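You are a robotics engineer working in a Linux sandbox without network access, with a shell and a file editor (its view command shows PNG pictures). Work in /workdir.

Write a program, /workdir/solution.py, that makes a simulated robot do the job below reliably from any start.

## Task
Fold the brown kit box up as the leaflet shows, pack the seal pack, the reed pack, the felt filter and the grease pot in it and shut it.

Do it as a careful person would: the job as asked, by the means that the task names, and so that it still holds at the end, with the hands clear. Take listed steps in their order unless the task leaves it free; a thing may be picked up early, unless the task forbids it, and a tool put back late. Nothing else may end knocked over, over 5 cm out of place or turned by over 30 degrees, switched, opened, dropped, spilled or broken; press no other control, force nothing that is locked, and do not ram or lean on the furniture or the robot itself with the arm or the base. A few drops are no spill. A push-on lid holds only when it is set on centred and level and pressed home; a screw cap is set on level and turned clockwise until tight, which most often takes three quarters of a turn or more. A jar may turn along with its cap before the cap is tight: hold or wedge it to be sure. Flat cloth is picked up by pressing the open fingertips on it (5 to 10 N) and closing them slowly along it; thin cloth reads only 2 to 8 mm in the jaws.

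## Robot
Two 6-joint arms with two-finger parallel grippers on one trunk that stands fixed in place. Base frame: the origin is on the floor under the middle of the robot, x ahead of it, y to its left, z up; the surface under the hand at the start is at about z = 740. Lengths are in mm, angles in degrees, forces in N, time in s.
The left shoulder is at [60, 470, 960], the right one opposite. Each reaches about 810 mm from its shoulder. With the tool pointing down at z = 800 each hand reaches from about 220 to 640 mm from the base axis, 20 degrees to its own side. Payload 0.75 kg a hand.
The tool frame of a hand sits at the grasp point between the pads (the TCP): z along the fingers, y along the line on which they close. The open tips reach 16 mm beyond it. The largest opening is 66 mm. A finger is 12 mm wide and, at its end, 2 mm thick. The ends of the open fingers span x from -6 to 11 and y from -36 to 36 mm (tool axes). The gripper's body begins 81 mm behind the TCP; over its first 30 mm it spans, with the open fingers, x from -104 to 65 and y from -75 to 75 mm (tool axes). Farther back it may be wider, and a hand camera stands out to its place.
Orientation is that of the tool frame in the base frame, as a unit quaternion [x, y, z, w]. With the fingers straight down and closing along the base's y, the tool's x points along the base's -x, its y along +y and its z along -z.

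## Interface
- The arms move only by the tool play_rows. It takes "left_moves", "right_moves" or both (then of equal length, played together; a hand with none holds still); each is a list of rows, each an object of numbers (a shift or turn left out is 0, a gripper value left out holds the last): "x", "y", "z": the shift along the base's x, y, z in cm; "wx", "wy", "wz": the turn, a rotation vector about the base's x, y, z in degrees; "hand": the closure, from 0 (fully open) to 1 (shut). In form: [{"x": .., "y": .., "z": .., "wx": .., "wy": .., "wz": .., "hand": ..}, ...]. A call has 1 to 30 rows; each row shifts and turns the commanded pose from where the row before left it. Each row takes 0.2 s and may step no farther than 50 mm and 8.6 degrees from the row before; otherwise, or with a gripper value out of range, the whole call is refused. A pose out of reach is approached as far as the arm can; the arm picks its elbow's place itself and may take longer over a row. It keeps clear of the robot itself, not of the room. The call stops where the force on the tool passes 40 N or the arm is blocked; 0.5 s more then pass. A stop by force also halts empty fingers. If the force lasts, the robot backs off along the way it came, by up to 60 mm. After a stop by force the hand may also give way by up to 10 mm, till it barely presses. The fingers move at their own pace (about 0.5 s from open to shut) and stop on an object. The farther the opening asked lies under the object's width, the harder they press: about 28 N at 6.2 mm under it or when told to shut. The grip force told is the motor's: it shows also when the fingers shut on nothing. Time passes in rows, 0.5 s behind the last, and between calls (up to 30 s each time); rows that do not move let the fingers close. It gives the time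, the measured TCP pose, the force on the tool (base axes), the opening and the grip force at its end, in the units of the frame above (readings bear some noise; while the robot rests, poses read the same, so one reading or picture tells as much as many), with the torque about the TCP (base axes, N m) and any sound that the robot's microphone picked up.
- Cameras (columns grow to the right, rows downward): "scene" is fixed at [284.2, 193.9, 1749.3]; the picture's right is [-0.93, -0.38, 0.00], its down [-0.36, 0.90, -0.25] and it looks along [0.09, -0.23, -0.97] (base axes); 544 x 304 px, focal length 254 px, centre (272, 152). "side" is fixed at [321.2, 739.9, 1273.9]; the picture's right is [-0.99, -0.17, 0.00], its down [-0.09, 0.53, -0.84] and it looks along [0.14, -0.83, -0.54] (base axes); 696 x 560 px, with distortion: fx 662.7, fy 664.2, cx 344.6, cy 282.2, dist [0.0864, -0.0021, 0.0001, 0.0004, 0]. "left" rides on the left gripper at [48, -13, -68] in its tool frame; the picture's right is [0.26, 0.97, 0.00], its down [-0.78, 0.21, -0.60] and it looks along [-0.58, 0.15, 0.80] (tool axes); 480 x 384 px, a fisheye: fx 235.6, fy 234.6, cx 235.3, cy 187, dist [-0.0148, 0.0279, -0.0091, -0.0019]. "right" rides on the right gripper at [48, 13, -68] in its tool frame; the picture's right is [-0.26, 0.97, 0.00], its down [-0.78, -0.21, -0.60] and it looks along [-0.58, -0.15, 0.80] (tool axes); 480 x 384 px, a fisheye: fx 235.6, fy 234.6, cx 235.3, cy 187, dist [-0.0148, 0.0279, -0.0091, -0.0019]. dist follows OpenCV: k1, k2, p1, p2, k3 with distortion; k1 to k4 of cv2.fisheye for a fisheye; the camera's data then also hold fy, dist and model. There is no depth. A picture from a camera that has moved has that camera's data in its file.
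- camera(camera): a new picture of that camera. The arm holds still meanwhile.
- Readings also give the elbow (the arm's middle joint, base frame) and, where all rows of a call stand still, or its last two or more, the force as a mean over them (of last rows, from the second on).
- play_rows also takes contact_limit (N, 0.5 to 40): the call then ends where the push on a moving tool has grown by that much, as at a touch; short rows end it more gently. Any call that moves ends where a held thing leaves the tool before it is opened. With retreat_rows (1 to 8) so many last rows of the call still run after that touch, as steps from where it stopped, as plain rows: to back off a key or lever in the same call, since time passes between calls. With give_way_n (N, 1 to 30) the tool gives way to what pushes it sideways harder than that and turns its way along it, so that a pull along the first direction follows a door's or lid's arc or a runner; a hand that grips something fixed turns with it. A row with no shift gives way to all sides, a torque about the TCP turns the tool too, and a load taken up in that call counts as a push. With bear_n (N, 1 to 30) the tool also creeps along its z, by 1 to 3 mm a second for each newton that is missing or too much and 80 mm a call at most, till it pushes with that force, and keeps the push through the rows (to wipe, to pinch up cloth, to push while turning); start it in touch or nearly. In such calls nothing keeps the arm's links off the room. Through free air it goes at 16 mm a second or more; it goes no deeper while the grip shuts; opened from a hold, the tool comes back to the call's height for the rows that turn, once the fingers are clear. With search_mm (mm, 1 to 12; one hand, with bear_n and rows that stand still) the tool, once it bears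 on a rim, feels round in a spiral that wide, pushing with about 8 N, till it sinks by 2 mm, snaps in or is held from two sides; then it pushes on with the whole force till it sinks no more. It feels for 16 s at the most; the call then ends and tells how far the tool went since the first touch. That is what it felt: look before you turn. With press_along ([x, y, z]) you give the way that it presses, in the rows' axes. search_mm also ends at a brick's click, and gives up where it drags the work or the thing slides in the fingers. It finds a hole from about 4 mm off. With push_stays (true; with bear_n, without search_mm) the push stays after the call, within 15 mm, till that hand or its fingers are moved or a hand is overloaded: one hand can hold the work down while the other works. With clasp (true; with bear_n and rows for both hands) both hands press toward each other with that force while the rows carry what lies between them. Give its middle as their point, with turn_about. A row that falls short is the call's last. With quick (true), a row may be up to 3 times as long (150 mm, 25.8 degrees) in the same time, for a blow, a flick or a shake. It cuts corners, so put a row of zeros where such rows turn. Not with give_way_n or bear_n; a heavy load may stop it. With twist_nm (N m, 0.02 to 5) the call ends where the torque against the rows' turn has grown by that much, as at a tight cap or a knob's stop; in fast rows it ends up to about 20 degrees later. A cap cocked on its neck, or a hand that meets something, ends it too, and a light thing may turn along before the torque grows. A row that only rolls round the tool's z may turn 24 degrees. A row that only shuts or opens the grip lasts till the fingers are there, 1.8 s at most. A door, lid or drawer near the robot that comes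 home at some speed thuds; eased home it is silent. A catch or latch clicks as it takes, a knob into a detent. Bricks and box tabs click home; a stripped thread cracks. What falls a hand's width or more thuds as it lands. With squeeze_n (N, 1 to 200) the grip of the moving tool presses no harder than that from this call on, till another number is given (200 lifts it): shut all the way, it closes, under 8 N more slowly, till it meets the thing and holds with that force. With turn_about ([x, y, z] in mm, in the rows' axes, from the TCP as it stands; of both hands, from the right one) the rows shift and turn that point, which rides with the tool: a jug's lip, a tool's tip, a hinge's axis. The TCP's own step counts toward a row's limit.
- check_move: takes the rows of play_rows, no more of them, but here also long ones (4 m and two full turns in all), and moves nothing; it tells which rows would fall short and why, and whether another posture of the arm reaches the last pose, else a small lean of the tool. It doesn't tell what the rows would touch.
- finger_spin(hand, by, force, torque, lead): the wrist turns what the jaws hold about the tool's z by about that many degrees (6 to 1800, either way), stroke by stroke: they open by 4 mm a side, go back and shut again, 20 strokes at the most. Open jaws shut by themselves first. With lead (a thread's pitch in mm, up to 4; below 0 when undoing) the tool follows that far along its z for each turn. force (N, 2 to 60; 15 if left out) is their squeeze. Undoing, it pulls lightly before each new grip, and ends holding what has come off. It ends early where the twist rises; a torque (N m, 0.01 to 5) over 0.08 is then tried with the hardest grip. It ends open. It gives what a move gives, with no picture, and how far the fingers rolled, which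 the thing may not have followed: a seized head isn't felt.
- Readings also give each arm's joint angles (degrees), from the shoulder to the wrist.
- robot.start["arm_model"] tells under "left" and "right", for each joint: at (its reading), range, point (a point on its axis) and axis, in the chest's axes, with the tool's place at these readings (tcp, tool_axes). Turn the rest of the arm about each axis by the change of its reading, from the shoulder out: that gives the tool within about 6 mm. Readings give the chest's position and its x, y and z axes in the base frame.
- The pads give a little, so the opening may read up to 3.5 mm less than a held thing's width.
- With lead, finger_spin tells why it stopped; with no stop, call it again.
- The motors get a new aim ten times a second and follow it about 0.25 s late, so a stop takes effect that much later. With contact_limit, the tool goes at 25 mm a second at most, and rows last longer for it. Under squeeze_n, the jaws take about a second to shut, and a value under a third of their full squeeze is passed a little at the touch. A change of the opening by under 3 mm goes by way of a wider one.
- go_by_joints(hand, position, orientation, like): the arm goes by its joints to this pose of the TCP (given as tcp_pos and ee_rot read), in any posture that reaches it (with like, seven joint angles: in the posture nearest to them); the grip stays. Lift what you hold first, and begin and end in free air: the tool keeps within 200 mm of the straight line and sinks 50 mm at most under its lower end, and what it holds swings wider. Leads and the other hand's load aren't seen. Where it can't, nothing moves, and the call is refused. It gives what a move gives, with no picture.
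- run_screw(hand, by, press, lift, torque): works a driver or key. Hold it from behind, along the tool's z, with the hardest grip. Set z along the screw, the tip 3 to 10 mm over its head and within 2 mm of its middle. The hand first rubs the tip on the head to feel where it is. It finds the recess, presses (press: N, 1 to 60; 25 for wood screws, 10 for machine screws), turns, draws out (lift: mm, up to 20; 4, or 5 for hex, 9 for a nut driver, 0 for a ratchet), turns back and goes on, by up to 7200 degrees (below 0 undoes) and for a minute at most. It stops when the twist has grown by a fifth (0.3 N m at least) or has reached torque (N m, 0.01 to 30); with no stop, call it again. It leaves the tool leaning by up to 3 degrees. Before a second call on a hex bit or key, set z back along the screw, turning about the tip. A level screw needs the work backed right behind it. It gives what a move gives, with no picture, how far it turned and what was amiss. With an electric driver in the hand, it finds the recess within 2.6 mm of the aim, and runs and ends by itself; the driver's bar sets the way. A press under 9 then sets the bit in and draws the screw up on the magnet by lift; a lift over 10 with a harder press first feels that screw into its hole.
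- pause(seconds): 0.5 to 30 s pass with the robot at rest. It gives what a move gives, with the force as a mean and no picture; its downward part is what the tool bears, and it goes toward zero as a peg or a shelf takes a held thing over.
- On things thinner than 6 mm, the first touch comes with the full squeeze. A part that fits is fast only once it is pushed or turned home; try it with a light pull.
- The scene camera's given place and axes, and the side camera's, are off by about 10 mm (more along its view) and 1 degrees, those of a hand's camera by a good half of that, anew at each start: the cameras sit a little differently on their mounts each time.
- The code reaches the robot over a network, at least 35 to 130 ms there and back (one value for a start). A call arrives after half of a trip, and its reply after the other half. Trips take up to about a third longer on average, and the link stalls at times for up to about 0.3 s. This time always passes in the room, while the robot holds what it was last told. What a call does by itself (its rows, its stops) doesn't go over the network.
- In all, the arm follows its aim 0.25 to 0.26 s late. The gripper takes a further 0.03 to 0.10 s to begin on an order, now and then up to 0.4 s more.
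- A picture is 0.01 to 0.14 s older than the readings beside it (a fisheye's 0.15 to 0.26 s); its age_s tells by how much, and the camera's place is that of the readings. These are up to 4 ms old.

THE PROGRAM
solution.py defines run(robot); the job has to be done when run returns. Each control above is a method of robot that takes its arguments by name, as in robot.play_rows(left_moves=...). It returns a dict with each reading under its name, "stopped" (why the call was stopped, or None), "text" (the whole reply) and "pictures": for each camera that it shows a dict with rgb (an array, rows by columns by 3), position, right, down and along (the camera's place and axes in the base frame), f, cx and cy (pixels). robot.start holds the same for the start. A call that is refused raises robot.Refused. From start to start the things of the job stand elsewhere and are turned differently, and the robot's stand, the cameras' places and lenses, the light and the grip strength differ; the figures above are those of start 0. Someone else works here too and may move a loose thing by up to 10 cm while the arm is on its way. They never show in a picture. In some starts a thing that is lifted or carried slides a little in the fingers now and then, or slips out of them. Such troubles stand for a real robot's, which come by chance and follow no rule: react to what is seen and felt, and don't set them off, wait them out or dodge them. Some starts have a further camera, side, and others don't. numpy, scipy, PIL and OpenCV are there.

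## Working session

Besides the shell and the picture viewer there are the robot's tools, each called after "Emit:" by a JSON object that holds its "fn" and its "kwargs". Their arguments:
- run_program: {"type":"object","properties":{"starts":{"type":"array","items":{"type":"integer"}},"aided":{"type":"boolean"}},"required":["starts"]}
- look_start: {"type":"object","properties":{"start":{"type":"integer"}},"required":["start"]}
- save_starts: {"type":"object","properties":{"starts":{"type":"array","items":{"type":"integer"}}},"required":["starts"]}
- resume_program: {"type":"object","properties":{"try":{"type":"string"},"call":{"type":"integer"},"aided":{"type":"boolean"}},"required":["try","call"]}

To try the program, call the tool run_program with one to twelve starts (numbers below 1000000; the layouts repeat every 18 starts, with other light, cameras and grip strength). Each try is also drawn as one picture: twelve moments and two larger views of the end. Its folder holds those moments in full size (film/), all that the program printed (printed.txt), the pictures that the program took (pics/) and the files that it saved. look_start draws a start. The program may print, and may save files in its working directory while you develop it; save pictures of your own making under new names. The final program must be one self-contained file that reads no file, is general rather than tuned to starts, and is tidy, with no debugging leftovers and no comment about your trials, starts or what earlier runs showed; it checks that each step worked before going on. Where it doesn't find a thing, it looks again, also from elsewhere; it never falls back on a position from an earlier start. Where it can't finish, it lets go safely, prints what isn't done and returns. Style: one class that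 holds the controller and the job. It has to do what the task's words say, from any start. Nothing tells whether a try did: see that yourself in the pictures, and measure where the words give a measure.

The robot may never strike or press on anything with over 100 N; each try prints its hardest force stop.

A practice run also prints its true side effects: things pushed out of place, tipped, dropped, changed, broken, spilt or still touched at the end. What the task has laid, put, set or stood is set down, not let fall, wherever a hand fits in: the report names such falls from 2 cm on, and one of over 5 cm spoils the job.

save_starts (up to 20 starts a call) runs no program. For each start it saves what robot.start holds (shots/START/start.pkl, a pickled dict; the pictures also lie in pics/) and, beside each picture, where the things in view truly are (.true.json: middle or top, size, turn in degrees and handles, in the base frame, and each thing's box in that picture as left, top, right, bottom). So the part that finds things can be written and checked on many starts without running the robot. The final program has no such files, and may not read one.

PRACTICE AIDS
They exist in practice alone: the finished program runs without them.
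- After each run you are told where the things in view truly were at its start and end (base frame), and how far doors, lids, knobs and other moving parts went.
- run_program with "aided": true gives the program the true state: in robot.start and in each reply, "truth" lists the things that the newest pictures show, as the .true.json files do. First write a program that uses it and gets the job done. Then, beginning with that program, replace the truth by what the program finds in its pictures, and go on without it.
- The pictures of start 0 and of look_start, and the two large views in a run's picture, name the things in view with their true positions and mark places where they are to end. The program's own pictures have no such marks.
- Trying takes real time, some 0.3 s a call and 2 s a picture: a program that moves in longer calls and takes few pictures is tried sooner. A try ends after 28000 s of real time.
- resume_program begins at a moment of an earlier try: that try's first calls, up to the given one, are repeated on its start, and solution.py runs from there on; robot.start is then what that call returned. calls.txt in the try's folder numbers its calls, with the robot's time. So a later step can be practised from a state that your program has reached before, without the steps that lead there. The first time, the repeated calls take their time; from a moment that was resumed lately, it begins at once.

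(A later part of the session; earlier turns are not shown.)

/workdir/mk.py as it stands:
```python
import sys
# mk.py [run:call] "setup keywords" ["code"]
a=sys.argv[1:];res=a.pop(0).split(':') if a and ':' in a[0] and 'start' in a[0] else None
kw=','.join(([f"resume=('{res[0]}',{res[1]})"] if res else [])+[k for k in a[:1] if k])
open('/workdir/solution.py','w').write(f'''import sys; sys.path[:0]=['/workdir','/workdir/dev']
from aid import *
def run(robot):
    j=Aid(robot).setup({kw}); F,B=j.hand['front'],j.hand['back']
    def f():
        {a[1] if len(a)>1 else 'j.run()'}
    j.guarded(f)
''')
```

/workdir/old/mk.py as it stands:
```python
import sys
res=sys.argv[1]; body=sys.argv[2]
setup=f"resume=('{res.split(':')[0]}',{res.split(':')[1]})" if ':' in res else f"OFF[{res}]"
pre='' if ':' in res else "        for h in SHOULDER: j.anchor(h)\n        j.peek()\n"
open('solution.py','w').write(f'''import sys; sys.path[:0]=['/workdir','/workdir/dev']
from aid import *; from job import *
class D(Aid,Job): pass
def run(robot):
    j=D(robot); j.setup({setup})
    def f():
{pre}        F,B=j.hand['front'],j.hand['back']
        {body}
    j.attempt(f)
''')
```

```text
truly, at the start (base frame, mm): brown kit box middle [422.0, -21.0, 741.0], turned 10.0 degrees; seal pack middle [563.0, 314.0, 750.0], turned 174.0 degrees; brown kit box inside top [422.0, -19.0, 743.0], turned 10.0 degrees; reed pack middle [351.0, 366.0, 749.0], turned 168.0 degrees; felt filter middle [306.0, -240.0, 750.0], turned -142.0 degrees; grease pot middle [504.0, -272.0, 750.0], turned -160.0 degrees; brown kit box left front ear middle [325.0, -147.0, 741.0], turned to -0.0 degrees (shut 90.0, open 0.0); brown kit box left side middle [306.0, -41.0, 741.0], turned to 0.0 degrees (shut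 90.0, open 0.0); brown kit box front wall middle [441.0, -127.0, 741.0], turned to -0.0 degrees (shut 90.0, open 0.0); brown kit box wall top middle [446.0, -157.0, 741.0], turned to -0.0 degrees (shut 90.0, open 0.0); brown kit box inner wall middle [451.0, -186.0, 741.0], turned to -0.0 degrees (shut 90.0, open 0.0); brown kit box left back ear middle [287.0, 65.0, 741.0], turned to 0.0 degrees (shut 90.0, open 0.0); brown kit box left lid wing middle [279.0, 172.0, 741.0], turned to 0.0 degrees (shut 90.0, open 0.0); brown kit box lid middle [385.0, 187.0, 741.0], turned to 0.0 degrees (shut 90.0, open 0.0); brown kit box back wall middle [403.0, 86.0, 741.0], turned to -0.0 degrees (shut 90.0, open 0.0); brown kit box lid flap middle [368.0, 284.0, 741.0], turned to 0.0 degrees (shut 90.0, open 0.0)
truly, at the end (base frame, mm): brown kit box middle [431.0, -70.0, 741.0], turned -1.0 degrees; seal pack middle [402.0, -97.0, 753.0], turned -91.0 degrees; brown kit box inside top [431.0, -69.0, 743.0], turned -1.0 degrees; reed pack middle [469.0, -99.0, 752.0], turned -91.0 degrees; felt filter middle [473.0, -32.0, 753.0], turned -52.0 degrees; grease pot middle [411.0, -33.0, 753.0], turned -71.0 degrees; brown kit box wall top middle [429.0, -149.0, 794.0], turned to 94.1 degrees (shut 90.0, open 0.0); brown kit box left front ear middle [367.0, -148.0, 767.0], turned to 89.6 degrees (shut 90.0, open 0.0); brown kit box front wall middle [429.0, -152.0, 768.0], turned to 89.5 degrees (shut 90.0, open 0.0); brown kit box inner wall middle [429.0, -145.0, 768.0], turned to 85.2 degrees (shut 90.0, open 0.0); brown kit box lid flap middle [429.0, -141.0, 772.0], turned to 87.2 degrees (shut 90.0, open 0.0); brown kit box right front ear middle [491.0, -150.0, 768.0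], turned to 89.6 degrees (shut 90.0, open 0.0)
truly, parts that move: brown kit box left front ear turns from 90 (shut) to 0 (open) degrees: -0 at the start, -62.9 to 143.4 on the way, 89.6 at the end; brown kit box left side turns from 90 (shut) to 0 (open) degrees: 0 at the start, 0 to 156.2 on the way, 91.3 at the end; brown kit box front wall turns from 90 (shut) to 0 (open) degrees: -0 at the start, -0.4 to 90.9 on the way, 89.5 at the end; brown kit box wall top turns from 90 (shut) to 0 (open) degrees: -0 at the start, -0 to 97.7 on the way, 94.1 at the end; brown kit box inner wall turns from 90 (shut) to 0 (open) degrees: -0 at the start, -0 to 109.6 on the way, 85.2 at the end; brown kit box left back ear turns from 90 (shut) to 0 (open) degrees: 0 at the start, -63.2 to 146.6 on the way, 89.5 at the end; brown kit box left lid wing turns from 90 (shut) to 0 (open) degrees: 0 at the start, 0 to 165.5 on the way, 93.8 at the end; brown kit box lid turns from 90 (shut) to 0 (open) degrees: 0 at the start, -1.1 to 92.6 on the way, 92.6 at the end
The box is folded, packed and shut.

start 104: the program ran to its end; ended at 1617 s after 684 calls; force stops 0; side effects: none; picture: runs/084_start104/film.png
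truly, at the start (base frame, mm): brown kit box middle [461.0, -44.0, 741.0], turned 0.0 degrees; seal pack middle [652.0, 192.0, 750.0], turned 137.0 degrees; brown kit box inside top [461.0, -42.0, 743.0], turned 0.0 degrees; reed pack middle [373.0, 323.0, 749.0], turned -170.0 degrees; felt filter middle [489.0, -421.0, 750.0], turned -141.0 degrees; grease pot middle [291.0, -277.0, 750.0], turned -31.0 degrees; brown kit box left front ear middle [343.0, -152.0, 741.0], turned to -0.0 degrees (shut 90.0, open 0.0); brown kit box inner wall middle [462.0, -211.0, 741.0], turned to -0.0 degrees (shut 90.0, open 0.0); brown kit box wall top middle [461.0, -182.0, 741.0], turned to -0.0 degrees (shut 90.0, open 0.0); brown kit box front wall middle [461.0, -152.0, 741.0], turned to -0.0 degrees (shut 90.0, open 0.0); brown kit box left side middle [343.0, -44.0, 741.0], turned to 0.0 degrees (shut 90.0, open 0.0); brown kit box left lid wing middle [353.0, 171.0, 741.0], turned to 0.0 degrees (shut 90.0, open 0.0); brown kit box left back ear middle [343.0, 63.0, 741.0], turned to 0.0 degrees (shut 90.0, open 0.0); brown kit box right front ear middle [579.0, -151.0, 741.0], turned to -0.0 degrees (shut 90.0, open 0.0); brown kit box lid middle [461.0, 167.0, 741.0], turned to 0.0 degrees (shut 90.0, open 0.0); brown kit box back wall middle [461.0, 64.0, 741.0], turned to -0.0 degrees (shut 90.0, open 0.0)
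truly, at the end (base frame, mm): brown kit box middle [423.0, -59.0, 742.0], turned 0.0 degrees; seal pack middle [579.0, 355.0, 750.0], turned 137.0 degrees; brown kit box inside top [423.0, -57.0, 743.0], turned 0.0 degrees; reed pack middle [323.0, 369.0, 749.0], turned -170.0 degrees; felt filter middle [489.0, -421.0, 750.0], turned -141.0 degrees; grease pot middle [325.0, -337.0, 750.0], turned -31.0 degrees; brown kit box lid flap middle [422.0, 251.0, 742.0], turned to 1.4 degrees (shut 90.0, open 0.0); brown kit box left lid wing middle [337.0, 155.0, 762.0], turned to 95.5 degrees (shut 90.0, open 0.0); brown kit box wall top middle [423.0, -138.0, 795.0], turned to 90.0 degrees (shut 90.0, open 0.0); brown kit box left front ear middle [361.0, -138.0, 768.0], turned to 89.6 degrees (shut 90.0, open 0.0); brown kit box front wall middle [423.0, -141.0, 768.0], turned to 89.5 degrees (shut 90.0, open 0.0); brown kit box inner wall middle [423.0, -134.0, 768.0], turned to 89.2 degrees (shut 90.0, open 0.0); brown kit box lid middle [422.0, 152.0, 741.0], turned to 0.0 degrees (shut 90.0, open 0.0); brown kit box right front ear middle [485.0, -137.0, 767.0], turned to 89.6 degrees (shut 90.0, open 0.0); brown kit box right lid wing middle [507.0, 156.0, 762.0], turned to 97.2 degrees (shut 90.0, open 0.0)
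truly, parts that move: brown kit box left front ear turns from 90 (shut) to 0 (open) degrees: -0 at the start, -46 to 142.8 on the way, 89.6 at the end; brown kit box inner wall turns from 90 (shut) to 0 (open) degrees: -0 at the start, -0 to 109.9 on the way, 89.2 at the end; brown kit box wall top turns from 90 (shut) to 0 (open) degrees: -0 at the start, -0 to 97.7 on the way, 90 at the end; brown kit box front wall turns from 90 (shut) to 0 (open) degrees: -0 at the start, -0.4 to 90.8 on the way, 89.5 at the end; brown kit box left side turns from 90 (shut) to 0 (open) degrees: 0 at the start, 0 to 151.2 on the way, 90.6 at the end; brown kit box left lid wing turns from 90 (shut) to 0 (open) degrees: 0 at the start, 0 to 160.1 on the way, 95.5 at the end; brown kit box left back ear turns from 90 (shut) to 0 (open) degrees: 0 at the start, -46 to 146.1 on the way, 86.7 at the end; brown kit box right front ear turns from 90 (shut) to 0 (open) degrees: -0 at the start, -62.8 to 141.8 on the way, 89.6 at the end
Trying to fold the flap: the flap stands at -0 degrees
Trying to fold the flap: the flap stands at 2 degrees
Trying to fold the flap: the flap stands at 1 degrees
Trying to fold the flap: the flap stands at 0 degrees
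Trying to fold the flap: the flap stands at 3 degrees
Trying to fold the flap: the flap stands at 3 degrees
Trying to fold the flap: the flap stands at -0 degrees
Not done: fold the flap, raise the back wall, pack the seal pack, pack the reed pack, pack the felt filter, pack the grease pot, check the packing, shut the lid

start 105: the program ran to its end; ended at 1422 s after 602 calls; force stops 0; side effects: none; picture: runs/084_start105/film.png
truly, at the start (base frame, mm): brown kit box middle [470.0, 70.0, 741.0], turned -178.0 degrees; seal pack middle [543.0, 387.0, 750.0], turned -98.0 degrees; brown kit box inside top [470.0, 68.0, 743.0], turned -178.0 degrees; reed pack middle [656.0, 502.0, 749.0], turned -177.0 degrees; felt filter middle [705.0, -194.0, 750.0], turned 151.0 degrees; grease pot middle [441.0, -320.0, 750.0], turned -157.0 degrees; brown kit box right back ear middle [355.0, -42.0, 741.0], turned to 0.0 degrees (shut 90.0, open 0.0); brown kit box right lid wing middle [369.0, -148.0, 741.0], turned to 0.0 degrees (shut 90.0, open 0.0); brown kit box right front ear middle [348.0, 173.0, 741.0], turned to -0.0 degrees (shut 90.0, open 0.0); brown kit box inner wall middle [464.0, 237.0, 741.0], turned to -0.0 degrees (shut 90.0, open 0.0); brown kit box wall top middle [465.0, 208.0, 741.0], turned to -0.0 degrees (shut 90.0, open 0.0); brown kit box front wall middle [466.0, 178.0, 741.0], turned to -0.0 degrees (shut 90.0, open 0.0); brown kit box lid middle [476.0, -142.0, 741.0], turned to 0.0 degrees (shut 90.0, open 0.0); brown kit box back wall middle [473.0, -39.0, 741.0], turned to -0.0 degrees (shut 90.0, open 0.0); brown kit box right side middle [351.0, 66.0, 741.0], turned to 0.0 degrees (shut 90.0, open 0.0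); brown kit box lid flap middle [480.0, -240.0, 741.0], turned to 0.0 degrees (shut 90.0, open 0.0)
truly, at the end (base frame, mm): brown kit box middle [426.0, 58.0, 741.0], turned -179.0 degrees; seal pack middle [454.0, 82.0, 753.0], turned 94.0 degrees; brown kit box inside top [426.0, 57.0, 743.0], turned -179.0 degrees; reed pack middle [385.0, 84.0, 752.0], turned 91.0 degrees; felt filter middle [387.0, 16.0, 753.0], turned 90.0 degrees; grease pot middle [448.0, 19.0, 753.0], turned 115.0 degrees; brown kit box wall top middle [425.0, 137.0, 794.0], turned to 94.1 degrees (shut 90.0, open 0.0); brown kit box right front ear middle [363.0, 136.0, 768.0], turned to 89.6 degrees (shut 90.0, open 0.0); brown kit box front wall middle [425.0, 140.0, 768.0], turned to 89.5 degrees (shut 90.0, open 0.0); brown kit box inner wall middle [425.0, 133.0, 768.0], turned to 85.2 degrees (shut 90.0, open 0.0); brown kit box lid flap middle [425.0, 129.0, 770.0], turned to 86.7 degrees (shut 90.0, open 0.0); brown kit box left front ear middle [487.0, 137.0, 768.0], turned to 89.6 degrees (shut 90.0, open 0.0)
truly, parts that move: brown kit box right back ear turns from 90 (shut) to 0 (open) degrees: 0 at the start, -62.6 to 146.9 on the way, 89.5 at the end; brown kit box right lid wing turns from 90 (shut) to 0 (open) degrees: 0 at the start, 0 to 164.3 on the way, 93.7 at the end; brown kit box right front ear turns from 90 (shut) to 0 (open) degrees: -0 at the start, -63.9 to 144.5 on the way, 89.6 at the end; brown kit box inner wall turns from 90 (shut) to 0 (open) degrees: -0 at the start, -0 to 109.4 on the way, 85.2 at the end; brown kit box wall top turns from 90 (shut) to 0 (open) degrees: -0 at the start, -0 to 98.1 on the way, 94.1 at the end; brown kit box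 front wall turns from 90 (shut) to 0 (open) degrees: -0 at the start, -0.7 to 90.6 on the way, 89.5 at the end; brown kit box lid turns from 90 (shut) to 0 (open) degrees: 0 at the start, -0.9 to 93.4 on the way, 93.1 at the end; brown kit box back wall turns from 90 (shut) to 0 (open) degrees: -0 at the start, -0.2 to 90.5 on the way, 87.7 at the end
The box is folded, packed and shut.

start 106: the program ran to its end; ended at 1400 s after 593 calls; force stops 0; side effects: none; picture: runs/084_start106/film.png
truly, at the start (base frame, mm): brown kit box middle [490.0, -49.0, 741.0], turned 9.0 degrees; seal pack middle [655.0, 361.0, 750.0], turned -167.0 degrees; brown kit box inside top [490.0, -47.0, 743.0], turned 9.0 degrees; reed pack middle [536.0, 344.0, 749.0], turned -92.0 degrees; felt filter middle [443.0, -321.0, 750.0], turned 115.0 degrees; grease pot middle [339.0, -278.0, 750.0], turned 98.0 degrees; brown kit box left front ear middle [391.0, -174.0, 741.0], turned to -0.0 degrees (shut 90.0, open 0.0); brown kit box left lid wing middle [349.0, 145.0, 741.0], turned to 0.0 degrees (shut 90.0, open 0.0); brown kit box left side middle [373.0, -68.0, 741.0], turned to 0.0 degrees (shut 90.0, open 0.0); brown kit box left back ear middle [356.0, 38.0, 741.0], turned to 0.0 degrees (shut 90.0, open 0.0); brown kit box front wall middle [508.0, -156.0, 741.0], turned to -0.0 degrees (shut 90.0, open 0.0); brown kit box wall top middle [513.0, -185.0, 741.0], turned to -0.0 degrees (shut 90.0, open 0.0); brown kit box lid middle [455.0, 160.0, 741.0], turned to 0.0 degrees (shut 90.0, open 0.0); brown kit box inner wall middle [517.0, -214.0, 741.0], turned to -0.0 degrees (shut 90.0, open 0.0); brown kit box back wall middle [472.0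, 58.0, 741.0], turned to -0.0 degrees (shut 90.0, open 0.0); brown kit box lid flap middle [439.0, 257.0, 741.0], turned to 0.0 degrees (shut 90.0, open 0.0)
truly, at the end (base frame, mm): brown kit box middle [429.0, -68.0, 741.0], turned -1.0 degrees; seal pack middle [400.0, -95.0, 753.0], turned -91.0 degrees; brown kit box inside top [429.0, -66.0, 743.0], turned -1.0 degrees; reed pack middle [470.0, -97.0, 752.0], turned -92.0 degrees; felt filter middle [474.0, -32.0, 753.0], turned -157.0 degrees; grease pot middle [409.0, -31.0, 753.0], turned -173.0 degrees; brown kit box wall top middle [428.0, -146.0, 794.0], turned to 92.7 degrees (shut 90.0, open 0.0); brown kit box left front ear middle [366.0, -145.0, 767.0], turned to 89.6 degrees (shut 90.0, open 0.0); brown kit box front wall middle [427.0, -150.0, 768.0], turned to 89.5 degrees (shut 90.0, open 0.0); brown kit box inner wall middle [428.0, -143.0, 768.0], turned to 86.5 degrees (shut 90.0, open 0.0); brown kit box lid flap middle [428.0, -138.0, 772.0], turned to 87.1 degrees (shut 90.0, open 0.0); brown kit box right front ear middle [490.0, -148.0, 768.0], turned to 89.6 degrees (shut 90.0, open 0.0)
truly, parts that move: brown kit box left front ear turns from 90 (shut) to 0 (open) degrees: -0 at the start, -54.6 to 141.3 on the way, 89.6 at the end; brown kit box left lid wing turns from 90 (shut) to 0 (open) degrees: 0 at the start, 0 to 159.1 on the way, 93.6 at the end; brown kit box left side turns from 90 (shut) to 0 (open) degrees: 0 at the start, 0 to 153.6 on the way, 91.2 at the end; brown kit box left back ear turns from 90 (shut) to 0 (open) degrees: 0 at the start, -54.5 to 146.6 on the way, 89.5 at the end; brown kit box front wall turns from 90 (shut) to 0 (open) degrees: -0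 at the start, -0.6 to 90.5 on the way, 89.5 at the end; brown kit box wall top turns from 90 (shut) to 0 (open) degrees: -0 at the start, -0 to 97.8 on the way, 92.7 at the end; brown kit box lid turns from 90 (shut) to 0 (open) degrees: 0 at the start, -0.9 to 92.7 on the way, 92.7 at the end; brown kit box inner wall turns from 90 (shut) to 0 (open) degrees: -0 at the start, -0 to 110.3 on the way, 86.5 at the end
The box is folded, packed and shut.

start 107: the program ran to its end; ended at 1460 s after 619 calls; force stops 1, the hardest at 40 N; side effects: none; picture: runs/084_start107/film.png
truly, at the start (base frame, mm): brown kit box middle [489.0, 47.0, 741.0], turned -12.0 degrees; seal pack middle [544.0, 427.0, 750.0], turned -100.0 degrees; brown kit box inside top [490.0, 49.0, 743.0], turned -12.0 degrees; reed pack middle [349.0, 318.0, 749.0], turned -174.0 degrees; felt filter middle [566.0, -299.0, 750.0], turned -101.0 degrees; grease pot middle [319.0, -215.0, 750.0], turned -9.0 degrees; brown kit box left back ear middle [396.0, 177.0, 741.0], turned to 0.0 degrees (shut 90.0, open 0.0); brown kit box left front ear middle [351.0, -33.0, 741.0], turned to -0.0 degrees (shut 90.0, open 0.0); brown kit box left lid wing middle [429.0, 279.0, 741.0], turned to 0.0 degrees (shut 90.0, open 0.0); brown kit box left side middle [374.0, 72.0, 741.0], turned to 0.0 degrees (shut 90.0, open 0.0); brown kit box back wall middle [512.0, 153.0, 741.0], turned to -0.0 degrees (shut 90.0, open 0.0); brown kit box inner wall middle [454.0, -117.0, 741.0], turned to -0.0 degrees (shut 90.0, open 0.0); brown kit box lid middle [533.0, 254.0, 741.0], turned to 0.0 degrees (shut 90.0, open 0.0); brown kit box wall top middle [460.0, -88.0, 741.0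], turned to -0.0 degrees (shut 90.0, open 0.0); brown kit box front wall middle [467.0, -59.0, 741.0], turned to -0.0 degrees (shut 90.0, open 0.0); brown kit box lid flap middle [554.0, 350.0, 741.0], turned to 0.0 degrees (shut 90.0, open 0.0)
truly, at the end (base frame, mm): brown kit box middle [436.0, -67.0, 741.0], turned -1.0 degrees; seal pack middle [404.0, -101.0, 753.0], turned -92.0 degrees; brown kit box inside top [436.0, -65.0, 743.0], turned -1.0 degrees; reed pack middle [472.0, -95.0, 752.0], turned -91.0 degrees; felt filter middle [477.0, -31.0, 753.0], turned -13.0 degrees; grease pot middle [414.0, -31.0, 753.0], turned 82.0 degrees; brown kit box wall top middle [434.0, -145.0, 794.0], turned to 93.5 degrees (shut 90.0, open 0.0); brown kit box left front ear middle [373.0, -144.0, 767.0], turned to 89.6 degrees (shut 90.0, open 0.0); brown kit box front wall middle [434.0, -149.0, 768.0], turned to 89.5 degrees (shut 90.0, open 0.0); brown kit box inner wall middle [434.0, -141.0, 768.0], turned to 85.7 degrees (shut 90.0, open 0.0); brown kit box lid flap middle [434.0, -137.0, 773.0], turned to 87.4 degrees (shut 90.0, open 0.0); brown kit box right front ear middle [497.0, -146.0, 768.0], turned to 89.6 degrees (shut 90.0, open 0.0)
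truly, parts that move: brown kit box left back ear turns from 90 (shut) to 0 (open) degrees: 0 at the start, -45.1 to 147.2 on the way, 89.5 at the end; brown kit box left front ear turns from 90 (shut) to 0 (open) degrees: -0 at the start, -45.1 to 142.7 on the way, 89.6 at the end; brown kit box left lid wing turns from 90 (shut) to 0 (open) degrees: 0 at the start, 0 to 163.4 on the way, 93.4 at the end; brown kit box left side turns from 90 (shut) to 0 (open) degrees: 0 at the start, 0 to 150.9 on the way, 91.2 at the end; brown kit box back wall turns from 90 (shut) to 0 (open) degrees: -0 at the start, -0.4 to 90.5 on the way, 87.6 at the end; brown kit box inner wall turns from 90 (shut) to 0 (open) degrees: -0 at the start, -0 to 109.3 on the way, 85.7 at the end; brown kit box lid turns from 90 (shut) to 0 (open) degrees: 0 at the start, -1 to 92.3 on the way, 92.3 at the end; brown kit box wall top turns from 90 (shut) to 0 (open) degrees: -0 at the start, -0 to 97.7 on the way, 93.5 at the end
Trying to fold the near wing: a move was stopped: stopped in row 7 (left hand): the force on the tool passed its limit at 40 N (the readings are from after the stop); the commanded pose is now the measured one
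The box is folded, packed and shut.

start 108: the program ran to its end; ended at 1457 s after 638 calls; force stops 2, the hardest at 40 N; side effects: none; picture: runs/084_start108/film.png
truly, at the start (base frame, mm): brown kit box middle [449.0, 33.0, 741.0], turned 168.0 degrees; seal pack middle [344.0, 286.0, 750.0], turned -65.0 degrees; brown kit box inside top [448.0, 31.0, 743.0], turned 168.0 degrees; reed pack middle [499.0, 286.0, 749.0], turned -170.0 degrees; felt filter middle [575.0, -433.0, 750.0], turned 25.0 degrees; grease pot middle [417.0, -387.0, 750.0], turned -102.0 degrees; brown kit box right lid wing middle [300.0, -156.0, 741.0], turned to 0.0 degrees (shut 90.0, open 0.0); brown kit box right front ear middle [355.0, 162.0, 741.0], turned to -0.0 degrees (shut 90.0, open 0.0); brown kit box lid middle [406.0, -174.0, 741.0], turned to 0.0 degrees (shut 90.0, open 0.0); brown kit box right side middle [333.0, 56.0, 741.0], turned to 0.0 degrees (shut 90.0, open 0.0); brown kit box right back ear middle [311.0, -49.0, 741.0], turned to 0.0 degrees (shut 90.0, open 0.0); brown kit box back wall middle [427.0, -74.0, 741.0], turned to -0.0 degrees (shut 90.0, open 0.0); brown kit box lid flap middle [386.0, -271.0, 741.0], turned to 0.0 degrees (shut 90.0, open 0.0); brown kit box front wall middle [470.0, 139.0, 741.0], turned to -0.0 degrees (shut 90.0, open 0.0); brown kit box wall top middle [476.0, 168.0, 741.0], turned to -0.0 degrees (shut 90.0, open 0.0); brown kit box inner wall middle [482.0, 197.0, 741.0], turned to -0.0 degrees (shut 90.0, open 0.0)
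truly, at the end (base frame, mm): brown kit box middle [432.0, 64.0, 741.0], turned -179.0 degrees; seal pack middle [458.0, 89.0, 753.0], turned -90.0 degrees; brown kit box inside top [432.0, 62.0, 743.0], turned -179.0 degrees; reed pack middle [390.0, 87.0, 752.0], turned 91.0 degrees; felt filter middle [394.0, 22.0, 753.0], turned -64.0 degrees; grease pot middle [455.0, 25.0, 753.0], turned 168.0 degrees; brown kit box wall top middle [430.0, 143.0, 794.0], turned to 94.0 degrees (shut 90.0, open 0.0); brown kit box right front ear middle [368.0, 141.0, 768.0], turned to 89.6 degrees (shut 90.0, open 0.0); brown kit box front wall middle [430.0, 146.0, 768.0], turned to 89.5 degrees (shut 90.0, open 0.0); brown kit box inner wall middle [430.0, 139.0, 768.0], turned to 85.2 degrees (shut 90.0, open 0.0); brown kit box lid flap middle [430.0, 134.0, 772.0], turned to 87.2 degrees (shut 90.0, open 0.0); brown kit box left front ear middle [492.0, 144.0, 768.0], turned to 89.6 degrees (shut 90.0, open 0.0)
truly, parts that move: brown kit box right lid wing turns from 90 (shut) to 0 (open) degrees: 0 at the start, 0 to 159.8 on the way, 92.9 at the end; brown kit box right front ear turns from 90 (shut) to 0 (open) degrees: -0 at the start, -53.1 to 147.7 on the way, 89.6 at the end; brown kit box lid turns from 90 (shut) to 0 (open) degrees: 0 at the start, -0.8 to 92.5 on the way, 92.5 at the end; brown kit box right side turns from 90 (shut) to 0 (open) degrees: 0 at the start, 0 to 153.1 on the way, 90.6 at the end; brown kit box right back ear turns from 90 (shut) to 0 (open) degrees: 0 at the start, -53 to 148.7 on the way, 89.5 at the end; brown kit box back wall turns from 90 (shut) to 0 (open) degrees: -0 at the start, -0.5 to 90.5 on the way, 87.6 at the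 end; brown kit box lid flap turns from 90 (shut) to 0 (open) degrees: 0 at the start, 0 to 125 on the way, 87.2 at the end; brown kit box front wall turns from 90 (shut) to 0 (open) degrees: -0 at the start, -0.4 to 90.8 on the way, 89.5 at the end
Trying to fold the near wing: a move was stopped: stopped in row 8 (right hand): the force on the tool passed its limit at 40 N (the readings are from after the stop); the commanded pose is now the measured one
Trying to fold the near wing: a move was stopped: stopped in row 8 (right hand): the force on the tool passed its limit at 40 N (the readings are from after the stop); the commanded pose is now the measured one
The box is folded, packed and shut.

start 109: the program ran to its end; ended at 1446 s after 608 calls; force stops 1, the hardest at 40 N; side effects: none; picture: runs/084_start109/film.png
truly, at the start (base frame, mm): brown kit box middle [398.0, -40.0, 741.0], turned -22.0 degrees; seal pack middle [467.0, 407.0, 750.0], turned -3.0 degrees; brown kit box inside top [398.0, -38.0, 743.0], turned -22.0 degrees; reed pack middle [596.0, 326.0, 749.0], turned 60.0 degrees; felt filter middle [548.0, -276.0, 750.0], turned -87.0 degrees; grease pot middle [426.0, -414.0, 750.0], turned 105.0 degrees; brown kit box left lid wing middle [379.0, 200.0, 741.0], turned to 0.0 degrees (shut 90.0, open 0.0); brown kit box left back ear middle [329.0, 105.0, 741.0], turned to 0.0 degrees (shut 90.0, open 0.0); brown kit box lid middle [478.0, 156.0, 741.0], turned to 0.0 degrees (shut 90.0, open 0.0); brown kit box back wall middle [439.0, 61.0, 741.0], turned to -0.0 degrees (shut 90.0, open 0.0); brown kit box lid flap middle [515.0, 247.0, 741.0], turned to 0.0 degrees (shut 90.0, open 0.0); brown kit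 box left side middle [288.0, 5.0, 741.0], turned to 0.0 degrees (shut 90.0, open 0.0); brown kit box right lid wing middle [578.0, 118.0, 741.0], turned to 0.0 degrees (shut 90.0, open 0.0); brown kit box right back ear middle [548.0, 15.0, 741.0], turned to 0.0 degrees (shut 90.0, open 0.0); brown kit box left front ear middle [248.0, -94.0, 741.0], turned to -0.0 degrees (shut 90.0, open 0.0); brown kit box right side middle [507.0, -84.0, 741.0], turned to 0.0 degrees (shut 90.0, open 0.0)
truly, at the end (base frame, mm): brown kit box middle [428.0, -66.0, 741.0], turned -1.0 degrees; seal pack middle [399.0, -93.0, 753.0], turned 88.0 degrees; brown kit box inside top [428.0, -64.0, 743.0], turned -1.0 degrees; reed pack middle [467.0, -95.0, 752.0], turned 89.0 degrees; felt filter middle [471.0, -29.0, 753.0], turned 3.0 degrees; grease pot middle [408.0, -30.0, 753.0], turned -165.0 degrees; brown kit box wall top middle [427.0, -144.0, 794.0], turned to 93.2 degrees (shut 90.0, open 0.0); brown kit box left front ear middle [365.0, -143.0, 768.0], turned to 89.6 degrees (shut 90.0, open 0.0); brown kit box front wall middle [427.0, -147.0, 768.0], turned to 89.5 degrees (shut 90.0, open 0.0); brown kit box inner wall middle [427.0, -140.0, 768.0], turned to 86.0 degrees (shut 90.0, open 0.0); brown kit box lid flap middle [427.0, -136.0, 771.0], turned to 87.0 degrees (shut 90.0, open 0.0); brown kit box right front ear middle [489.0, -145.0, 768.0], turned to 89.6 degrees (shut 90.0, open 0.0)
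truly, parts that move: brown kit box left lid wing turns from 90 (shut) to 0 (open) degrees: 0 at the start, 0 to 163.8 on the way, 93.7 at the end; brown kit box left back ear turns from 90 (shut) to 0 (open) degrees: 0 at the start, -50.6 to 147.3 on the way, 89.5 at the end; brown kit box lid turns from 90 (shut) to 0 (open) degrees: 0 at the start, -0.8 to 92.7 on the way, 92.7 at the end; brown kit box back wall turns from 90 (shut) to 0 (open) degrees: -0 at the start, -0.8 to 90.5 on the way, 87.7 at the end; brown kit box lid flap turns from 90 (shut) to 0 (open) degrees: 0 at the start, 0 to 127.4 on the way, 87 at the end; brown kit box left side turns from 90 (shut) to 0 (open) degrees: 0 at the start, 0 to 152.4 on the way, 90.4 at the end; brown kit box right lid wing turns from 90 (shut) to 0 (open) degrees: 0 at the start, 0 to 167.1 on the way, 99.7 at the end; brown kit box right back ear turns from 90 (shut) to 0 (open) degrees: 0 at the start, -69.9 to 143.9 on the way, 89.5 at the end
Trying to fold the near wing: a move was stopped: stopped in row 7 (left hand): the force on the tool passed its limit at 40 N (the readings are from after the stop); the commanded pose is now the measured one
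The box is folded, packed and shut.

start 110: the program ran to its end; ended at 1474 s after 611 calls; force stops 0; side effects: none; picture: runs/084_start110/film.png
truly, at the start (base frame, mm): brown kit box middle [423.0, 137.0, 741.0], turned 15.0 degrees; seal pack middle [637.0, 420.0, 750.0], turned 41.0 degrees; brown kit box inside top [423.0, 138.0, 743.0], turned 15.0 degrees; reed pack middle [538.0, 430.0, 749.0], turned -24.0 degrees; felt filter middle [304.0, -209.0, 750.0], turned -97.0 degrees; grease pot middle [460.0, -230.0, 750.0], turned 149.0 degrees; brown kit box back wall middle [395.0, 241.0, 741.0], turned to -0.0 degrees (shut 90.0, open 0.0); brown kit box left front ear middle [338.0, 2.0, 741.0], turned to -0.0 degrees (shut 90.0, open 0.0); brown kit box lid middle [368.0, 341.0, 741.0], turned to 0.0 degrees (shut 90.0, open 0.0); brown kit box right back ear middle [509.0, 272.0, 741.0], turned to 0.0 degrees (shut 90.0, open 0.0); brown kit box inner wall middle [468.0, -25.0, 741.0], turned to -0.0 degrees (shut 90.0, open 0.0); brown kit box wall top middle [460.0, 3.0, 741.0], turned to -0.0 degrees (shut 90.0, open 0.0); brown kit box right lid wing middle [470.0, 372.0, 741.0], turned to 0.0 degrees (shut 90.0, open 0.0); brown kit box left back ear middle [281.0, 209.0, 741.0], turned to 0.0 degrees (shut 90.0, open 0.0); brown kit box front wall middle [452.0, 32.0, 741.0], turned to -0.0 degrees (shut 90.0, open 0.0); brown kit box left lid wing middle [263.0, 315.0, 741.0], turned to 0.0 degrees (shut 90.0, open 0.0)
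truly, at the end (base frame, mm): brown kit box middle [435.0, -63.0, 741.0], turned 0.0 degrees; seal pack middle [405.0, -91.0, 753.0], turned 90.0 degrees; brown kit box inside top [435.0, -61.0, 743.0], turned 0.0 degrees; reed pack middle [473.0, -90.0, 752.0], turned 90.0 degrees; felt filter middle [474.0, -23.0, 753.0], turned -9.0 degrees; grease pot middle [414.0, -23.0, 753.0], turned -118.0 degrees; brown kit box wall top middle [435.0, -141.0, 794.0], turned to 94.0 degrees (shut 90.0, open 0.0); brown kit box left front ear middle [373.0, -141.0, 767.0], turned to 89.6 degrees (shut 90.0, open 0.0); brown kit box front wall middle [435.0, -145.0, 768.0], turned to 89.5 degrees (shut 90.0, open 0.0); brown kit box inner wall middle [435.0, -138.0, 768.0], turned to 85.2 degrees (shut 90.0, open 0.0); brown kit box lid flap middle [435.0, -133.0, 771.0], turned to 86.7 degrees (shut 90.0, open 0.0); brown kit box right front ear middle [497.0, -142.0, 768.0], turned to 89.6 degrees (shut 90.0, open 0.0)
truly, parts that move: brown kit box back wall turns from 90 (shut) to 0 (open) degrees: -0 at the start, -0.2 to 90.5 on the way, 87.7 at the end; brown kit box left front ear turns from 90 (shut) to 0 (open) degrees: -0 at the start, -54.2 to 143.2 on the way, 89.6 at the end; brown kit box lid turns from 90 (shut) to 0 (open) degrees: 0 at the start, -0.8 to 93 on the way, 93 at the end; brown kit box right back ear turns from 90 (shut) to 0 (open) degrees: 0 at the start, -63 to 141.9 on the way, 89.5 at the end; brown kit box inner wall turns from 90 (shut) to 0 (open) degrees: -0 at the start, -0.9 to 109.3 on the way, 85.2 at the end; brown kit box wall top turns from 90 (shut) to 0 (open) degrees: -0 at the start, -0 to 98 on the way, 94 at the end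; brown kit box right lid wing turns from 90 (shut) to 0 (open) degrees: 0 at the start, 0 to 166 on the way, 99.1 at the end; brown kit box left back ear turns from 90 (shut) to 0 (open) degrees: 0 at the start, -54.2 to 146 on the way, 89.5 at the end
The box is folded, packed and shut.

start 111: the program ran to its end; ended at 1389 s after 581 calls; force stops 0; side effects: none; picture: runs/084_start111/film.png
truly, at the start (base frame, mm): brown kit box middle [424.0, -60.0, 741.0], turned 18.0 degrees; seal pack middle [586.0, 332.0, 750.0], turned 160.0 degrees; brown kit box inside top [424.0, -58.0, 743.0], turned 18.0 degrees; reed pack middle [347.0, 329.0, 749.0], turned 14.0 degrees; felt filter middle [335.0, -308.0, 750.0], turned 102.0 degrees; grease pot middle [501.0, -331.0, 750.0], turned -69.0 degrees; brown kit box left front ear middle [345.0, -199.0, 741.0], turned to -0.0 degrees (shut 90.0, open 0.0); brown kit box front wall middle [457.0, -163.0, 741.0], turned to -0.0 degrees (shut 90.0, open 0.0); brown kit box wall top middle [467.0, -191.0, 741.0], turned to -0.0 degrees (shut 90.0, open 0.0); brown kit box left side middle [312.0, -96.0, 741.0], turned to 0.0 degrees (shut 90.0, open 0.0); brown kit box inner wall middle [476.0, -219.0, 741.0], turned to -0.0 degrees (shut 90.0, open 0.0); brown kit box right front ear middle [570.0, -126.0, 741.0], turned to -0.0 degrees (shut 90.0, open 0.0); brown kit box left back ear middle [279.0, 6.0, 741.0], turned to 0.0 degrees (shut 90.0, open 0.0); brown kit box back wall middle [391.0, 43.0, 741.0], turned to -0.0 degrees (shut 90.0, open 0.0); brown kit box right side middle [537.0, -24.0, 741.0], turned to -0.0 degrees (shut 90.0, open 0.0); brown kit box left lid wing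 middle [256.0, 111.0, 741.0], turned to 0.0 degrees (shut 90.0, open 0.0)
truly, at the end (base frame, mm): brown kit box middle [430.0, -69.0, 741.0], turned -2.0 degrees; seal pack middle [402.0, -91.0, 753.0], turned -91.0 degrees; brown kit box inside top [430.0, -68.0, 743.0], turned -2.0 degrees; reed pack middle [469.0, -95.0, 752.0], turned 89.0 degrees; felt filter middle [472.0, -28.0, 753.0], turned -170.0 degrees; grease pot middle [411.0, -29.0, 753.0], turned 20.0 degrees; brown kit box wall top middle [427.0, -148.0, 794.0], turned to 93.8 degrees (shut 90.0, open 0.0); brown kit box left front ear middle [366.0, -146.0, 767.0], turned to 89.6 degrees (shut 90.0, open 0.0); brown kit box front wall middle [427.0, -151.0, 768.0], turned to 89.5 degrees (shut 90.0, open 0.0); brown kit box inner wall middle [428.0, -144.0, 768.0], turned to 85.5 degrees (shut 90.0, open 0.0); brown kit box lid flap middle [428.0, -140.0, 772.0], turned to 87.2 degrees (shut 90.0, open 0.0); brown kit box right front ear middle [490.0, -150.0, 768.0], turned to 89.6 degrees (shut 90.0, open 0.0)
truly, parts that move: brown kit box left front ear turns from 90 (shut) to 0 (open) degrees: -0 at the start, -67.1 to 147.1 on the way, 89.6 at the end; brown kit box front wall turns from 90 (shut) to 0 (open) degrees: -0 at the start, -1 to 90.6 on the way, 89.5 at the end; brown kit box wall top turns from 90 (shut) to 0 (open) degrees: -0 at the start, -0 to 97.5 on the way, 93.8 at the end; brown kit box left side turns from 90 (shut) to 0 (open) degrees: 0 at the start, 0 to 157.7 on the way, 91.3 at the end; brown kit box inner wall turns from 90 (shut) to 0 (open) degrees: -0 at the start, -0 to 110.3 on the way, 85.5 at the end; brown kit box right front ear turns from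 90 (shut) to 0 (open) degrees: -0 at the start, -66.3 to 147.3 on the way, 89.6 at the end; brown kit box left back ear turns from 90 (shut) to 0 (open) degrees: 0 at the start, -68.1 to 147.6 on the way, 89.5 at the end; brown kit box back wall turns from 90 (shut) to 0 (open) degrees: -0 at the start, -0.2 to 90.5 on the way, 87.6 at the end
The box is folded, packed and shut.
```

```bash
cd /workdir && cp solution.py tmp/ctx11/fallback084.py && ls runs/084_start104 runs/084_start104/film && sed -n '1,3p' runs/084_start104/calls.txt && grep -n pause runs/084_start104/calls.txt | awk '{printf "%s | ", $0}' | cut -c1-6000 | tail -c 2500
```

```text
runs/084_start104:
calls.txt
film
film.png
pics
printed.txt
solution.py

runs/084_start104/film:
00_0s.png
01_102s.png
02_282s.png
03_584s.png
04_729s.png
05_931s.png
06_1135s.png
07_1231s.png
08_1327s.png
09_1421s.png
10_1516s.png
11_1617s.png
1 0.8 s go_by_joints
2 1.6 s go_by_joints
3 6.7 s play_rows
4:4 7.8 s pause | 10:10 16.6 s pause | 13:13 22.4 s pause | 16:16 27.5 s pause | 19:19 33.2 s pause | 22:22 39.0 s pause | 25:25 42.1 s pause | 28:28 47.0 s pause | 31:31 50.5 s pause | 34:34 54.5 s pause | 41:41 72.0 s pause | 44:44 77.7 s pause | 47:47 82.9 s pause | 50:50 88.6 s pause | 53:53 94.6 s pause | 56:56 97.7 s pause | 59:59 102.6 s pause | 62:62 106.2 s pause | 65:65 110.3 s pause | 73:73 137.7 s pause | 76:76 140.1 s pause | 87:87 156.1 s pause | 91:91 163.0 s pause | 94:94 165.4 s pause | 105:105 179.6 s pause | 111:111 190.7 s pause | 114:114 193.0 s pause | 125:125 206.8 s pause | 142:142 271.1 s pause | 146:146 281.7 s pause | 159:159 307.1 s pause | 177:177 369.0 s pause | 181:181 380.7 s pause | 194:194 423.4 s pause | 201:201 439.0 s pause | 214:214 481.1 s pause | 219:219 495.3 s pause | 247:247 572.4 s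 pause | 252:252 584.0 s pause | 278:278 649.6 s pause | 292:292 671.2 s pause | 305:305 712.8 s pause | 312:312 729.2 s pause | 325:325 771.6 s pause | 332:332 787.9 s pause | 352:352 851.6 s pause | 359:359 866.0 s pause | 379:379 931.2 s pause | 386:386 945.9 s pause | 416:416 1022.0 s pause | 423:423 1036.9 s pause | 428:428 1040.4 s pause | 458:458 1117.0 s pause | 465:465 1131.5 s pause | 470:470 1135.3 s pause | 500:500 1212.7 s pause | 507:507 1227.3 s pause | 512:512 1231.1 s pause | 542:542 1308.1 s pause | 549:549 1322.7 s pause | 554:554 1326.5 s pause | 584:584 1403.0 s pause | 591:591 1417.5 s pause | 596:596 1421.2 s pause | 626:626 1497.8 s pause | 633:633 1512.5 s pause | 638:638 1516.3 s pause | 668:668 1593.3 s pause | 675:675 1608.0 s pause | 680:680 1611.7 s pause | 
```

View /workdir/runs/084_start104/film.png

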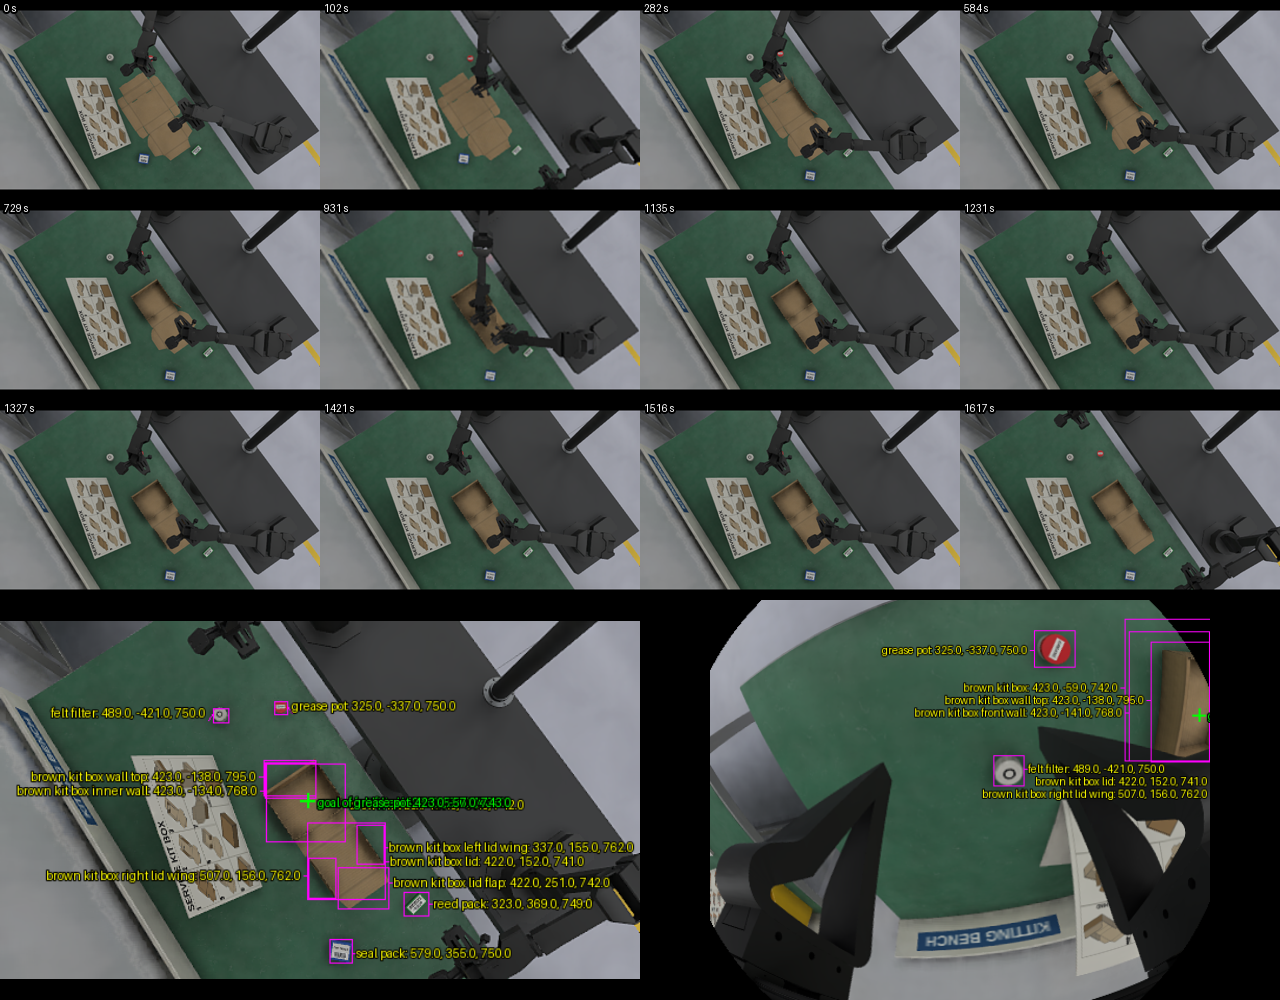

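```bash
cd /workdir && python3 mk.py "last=12,peeks=('prise','engage')"
```

```text
(no output)
```

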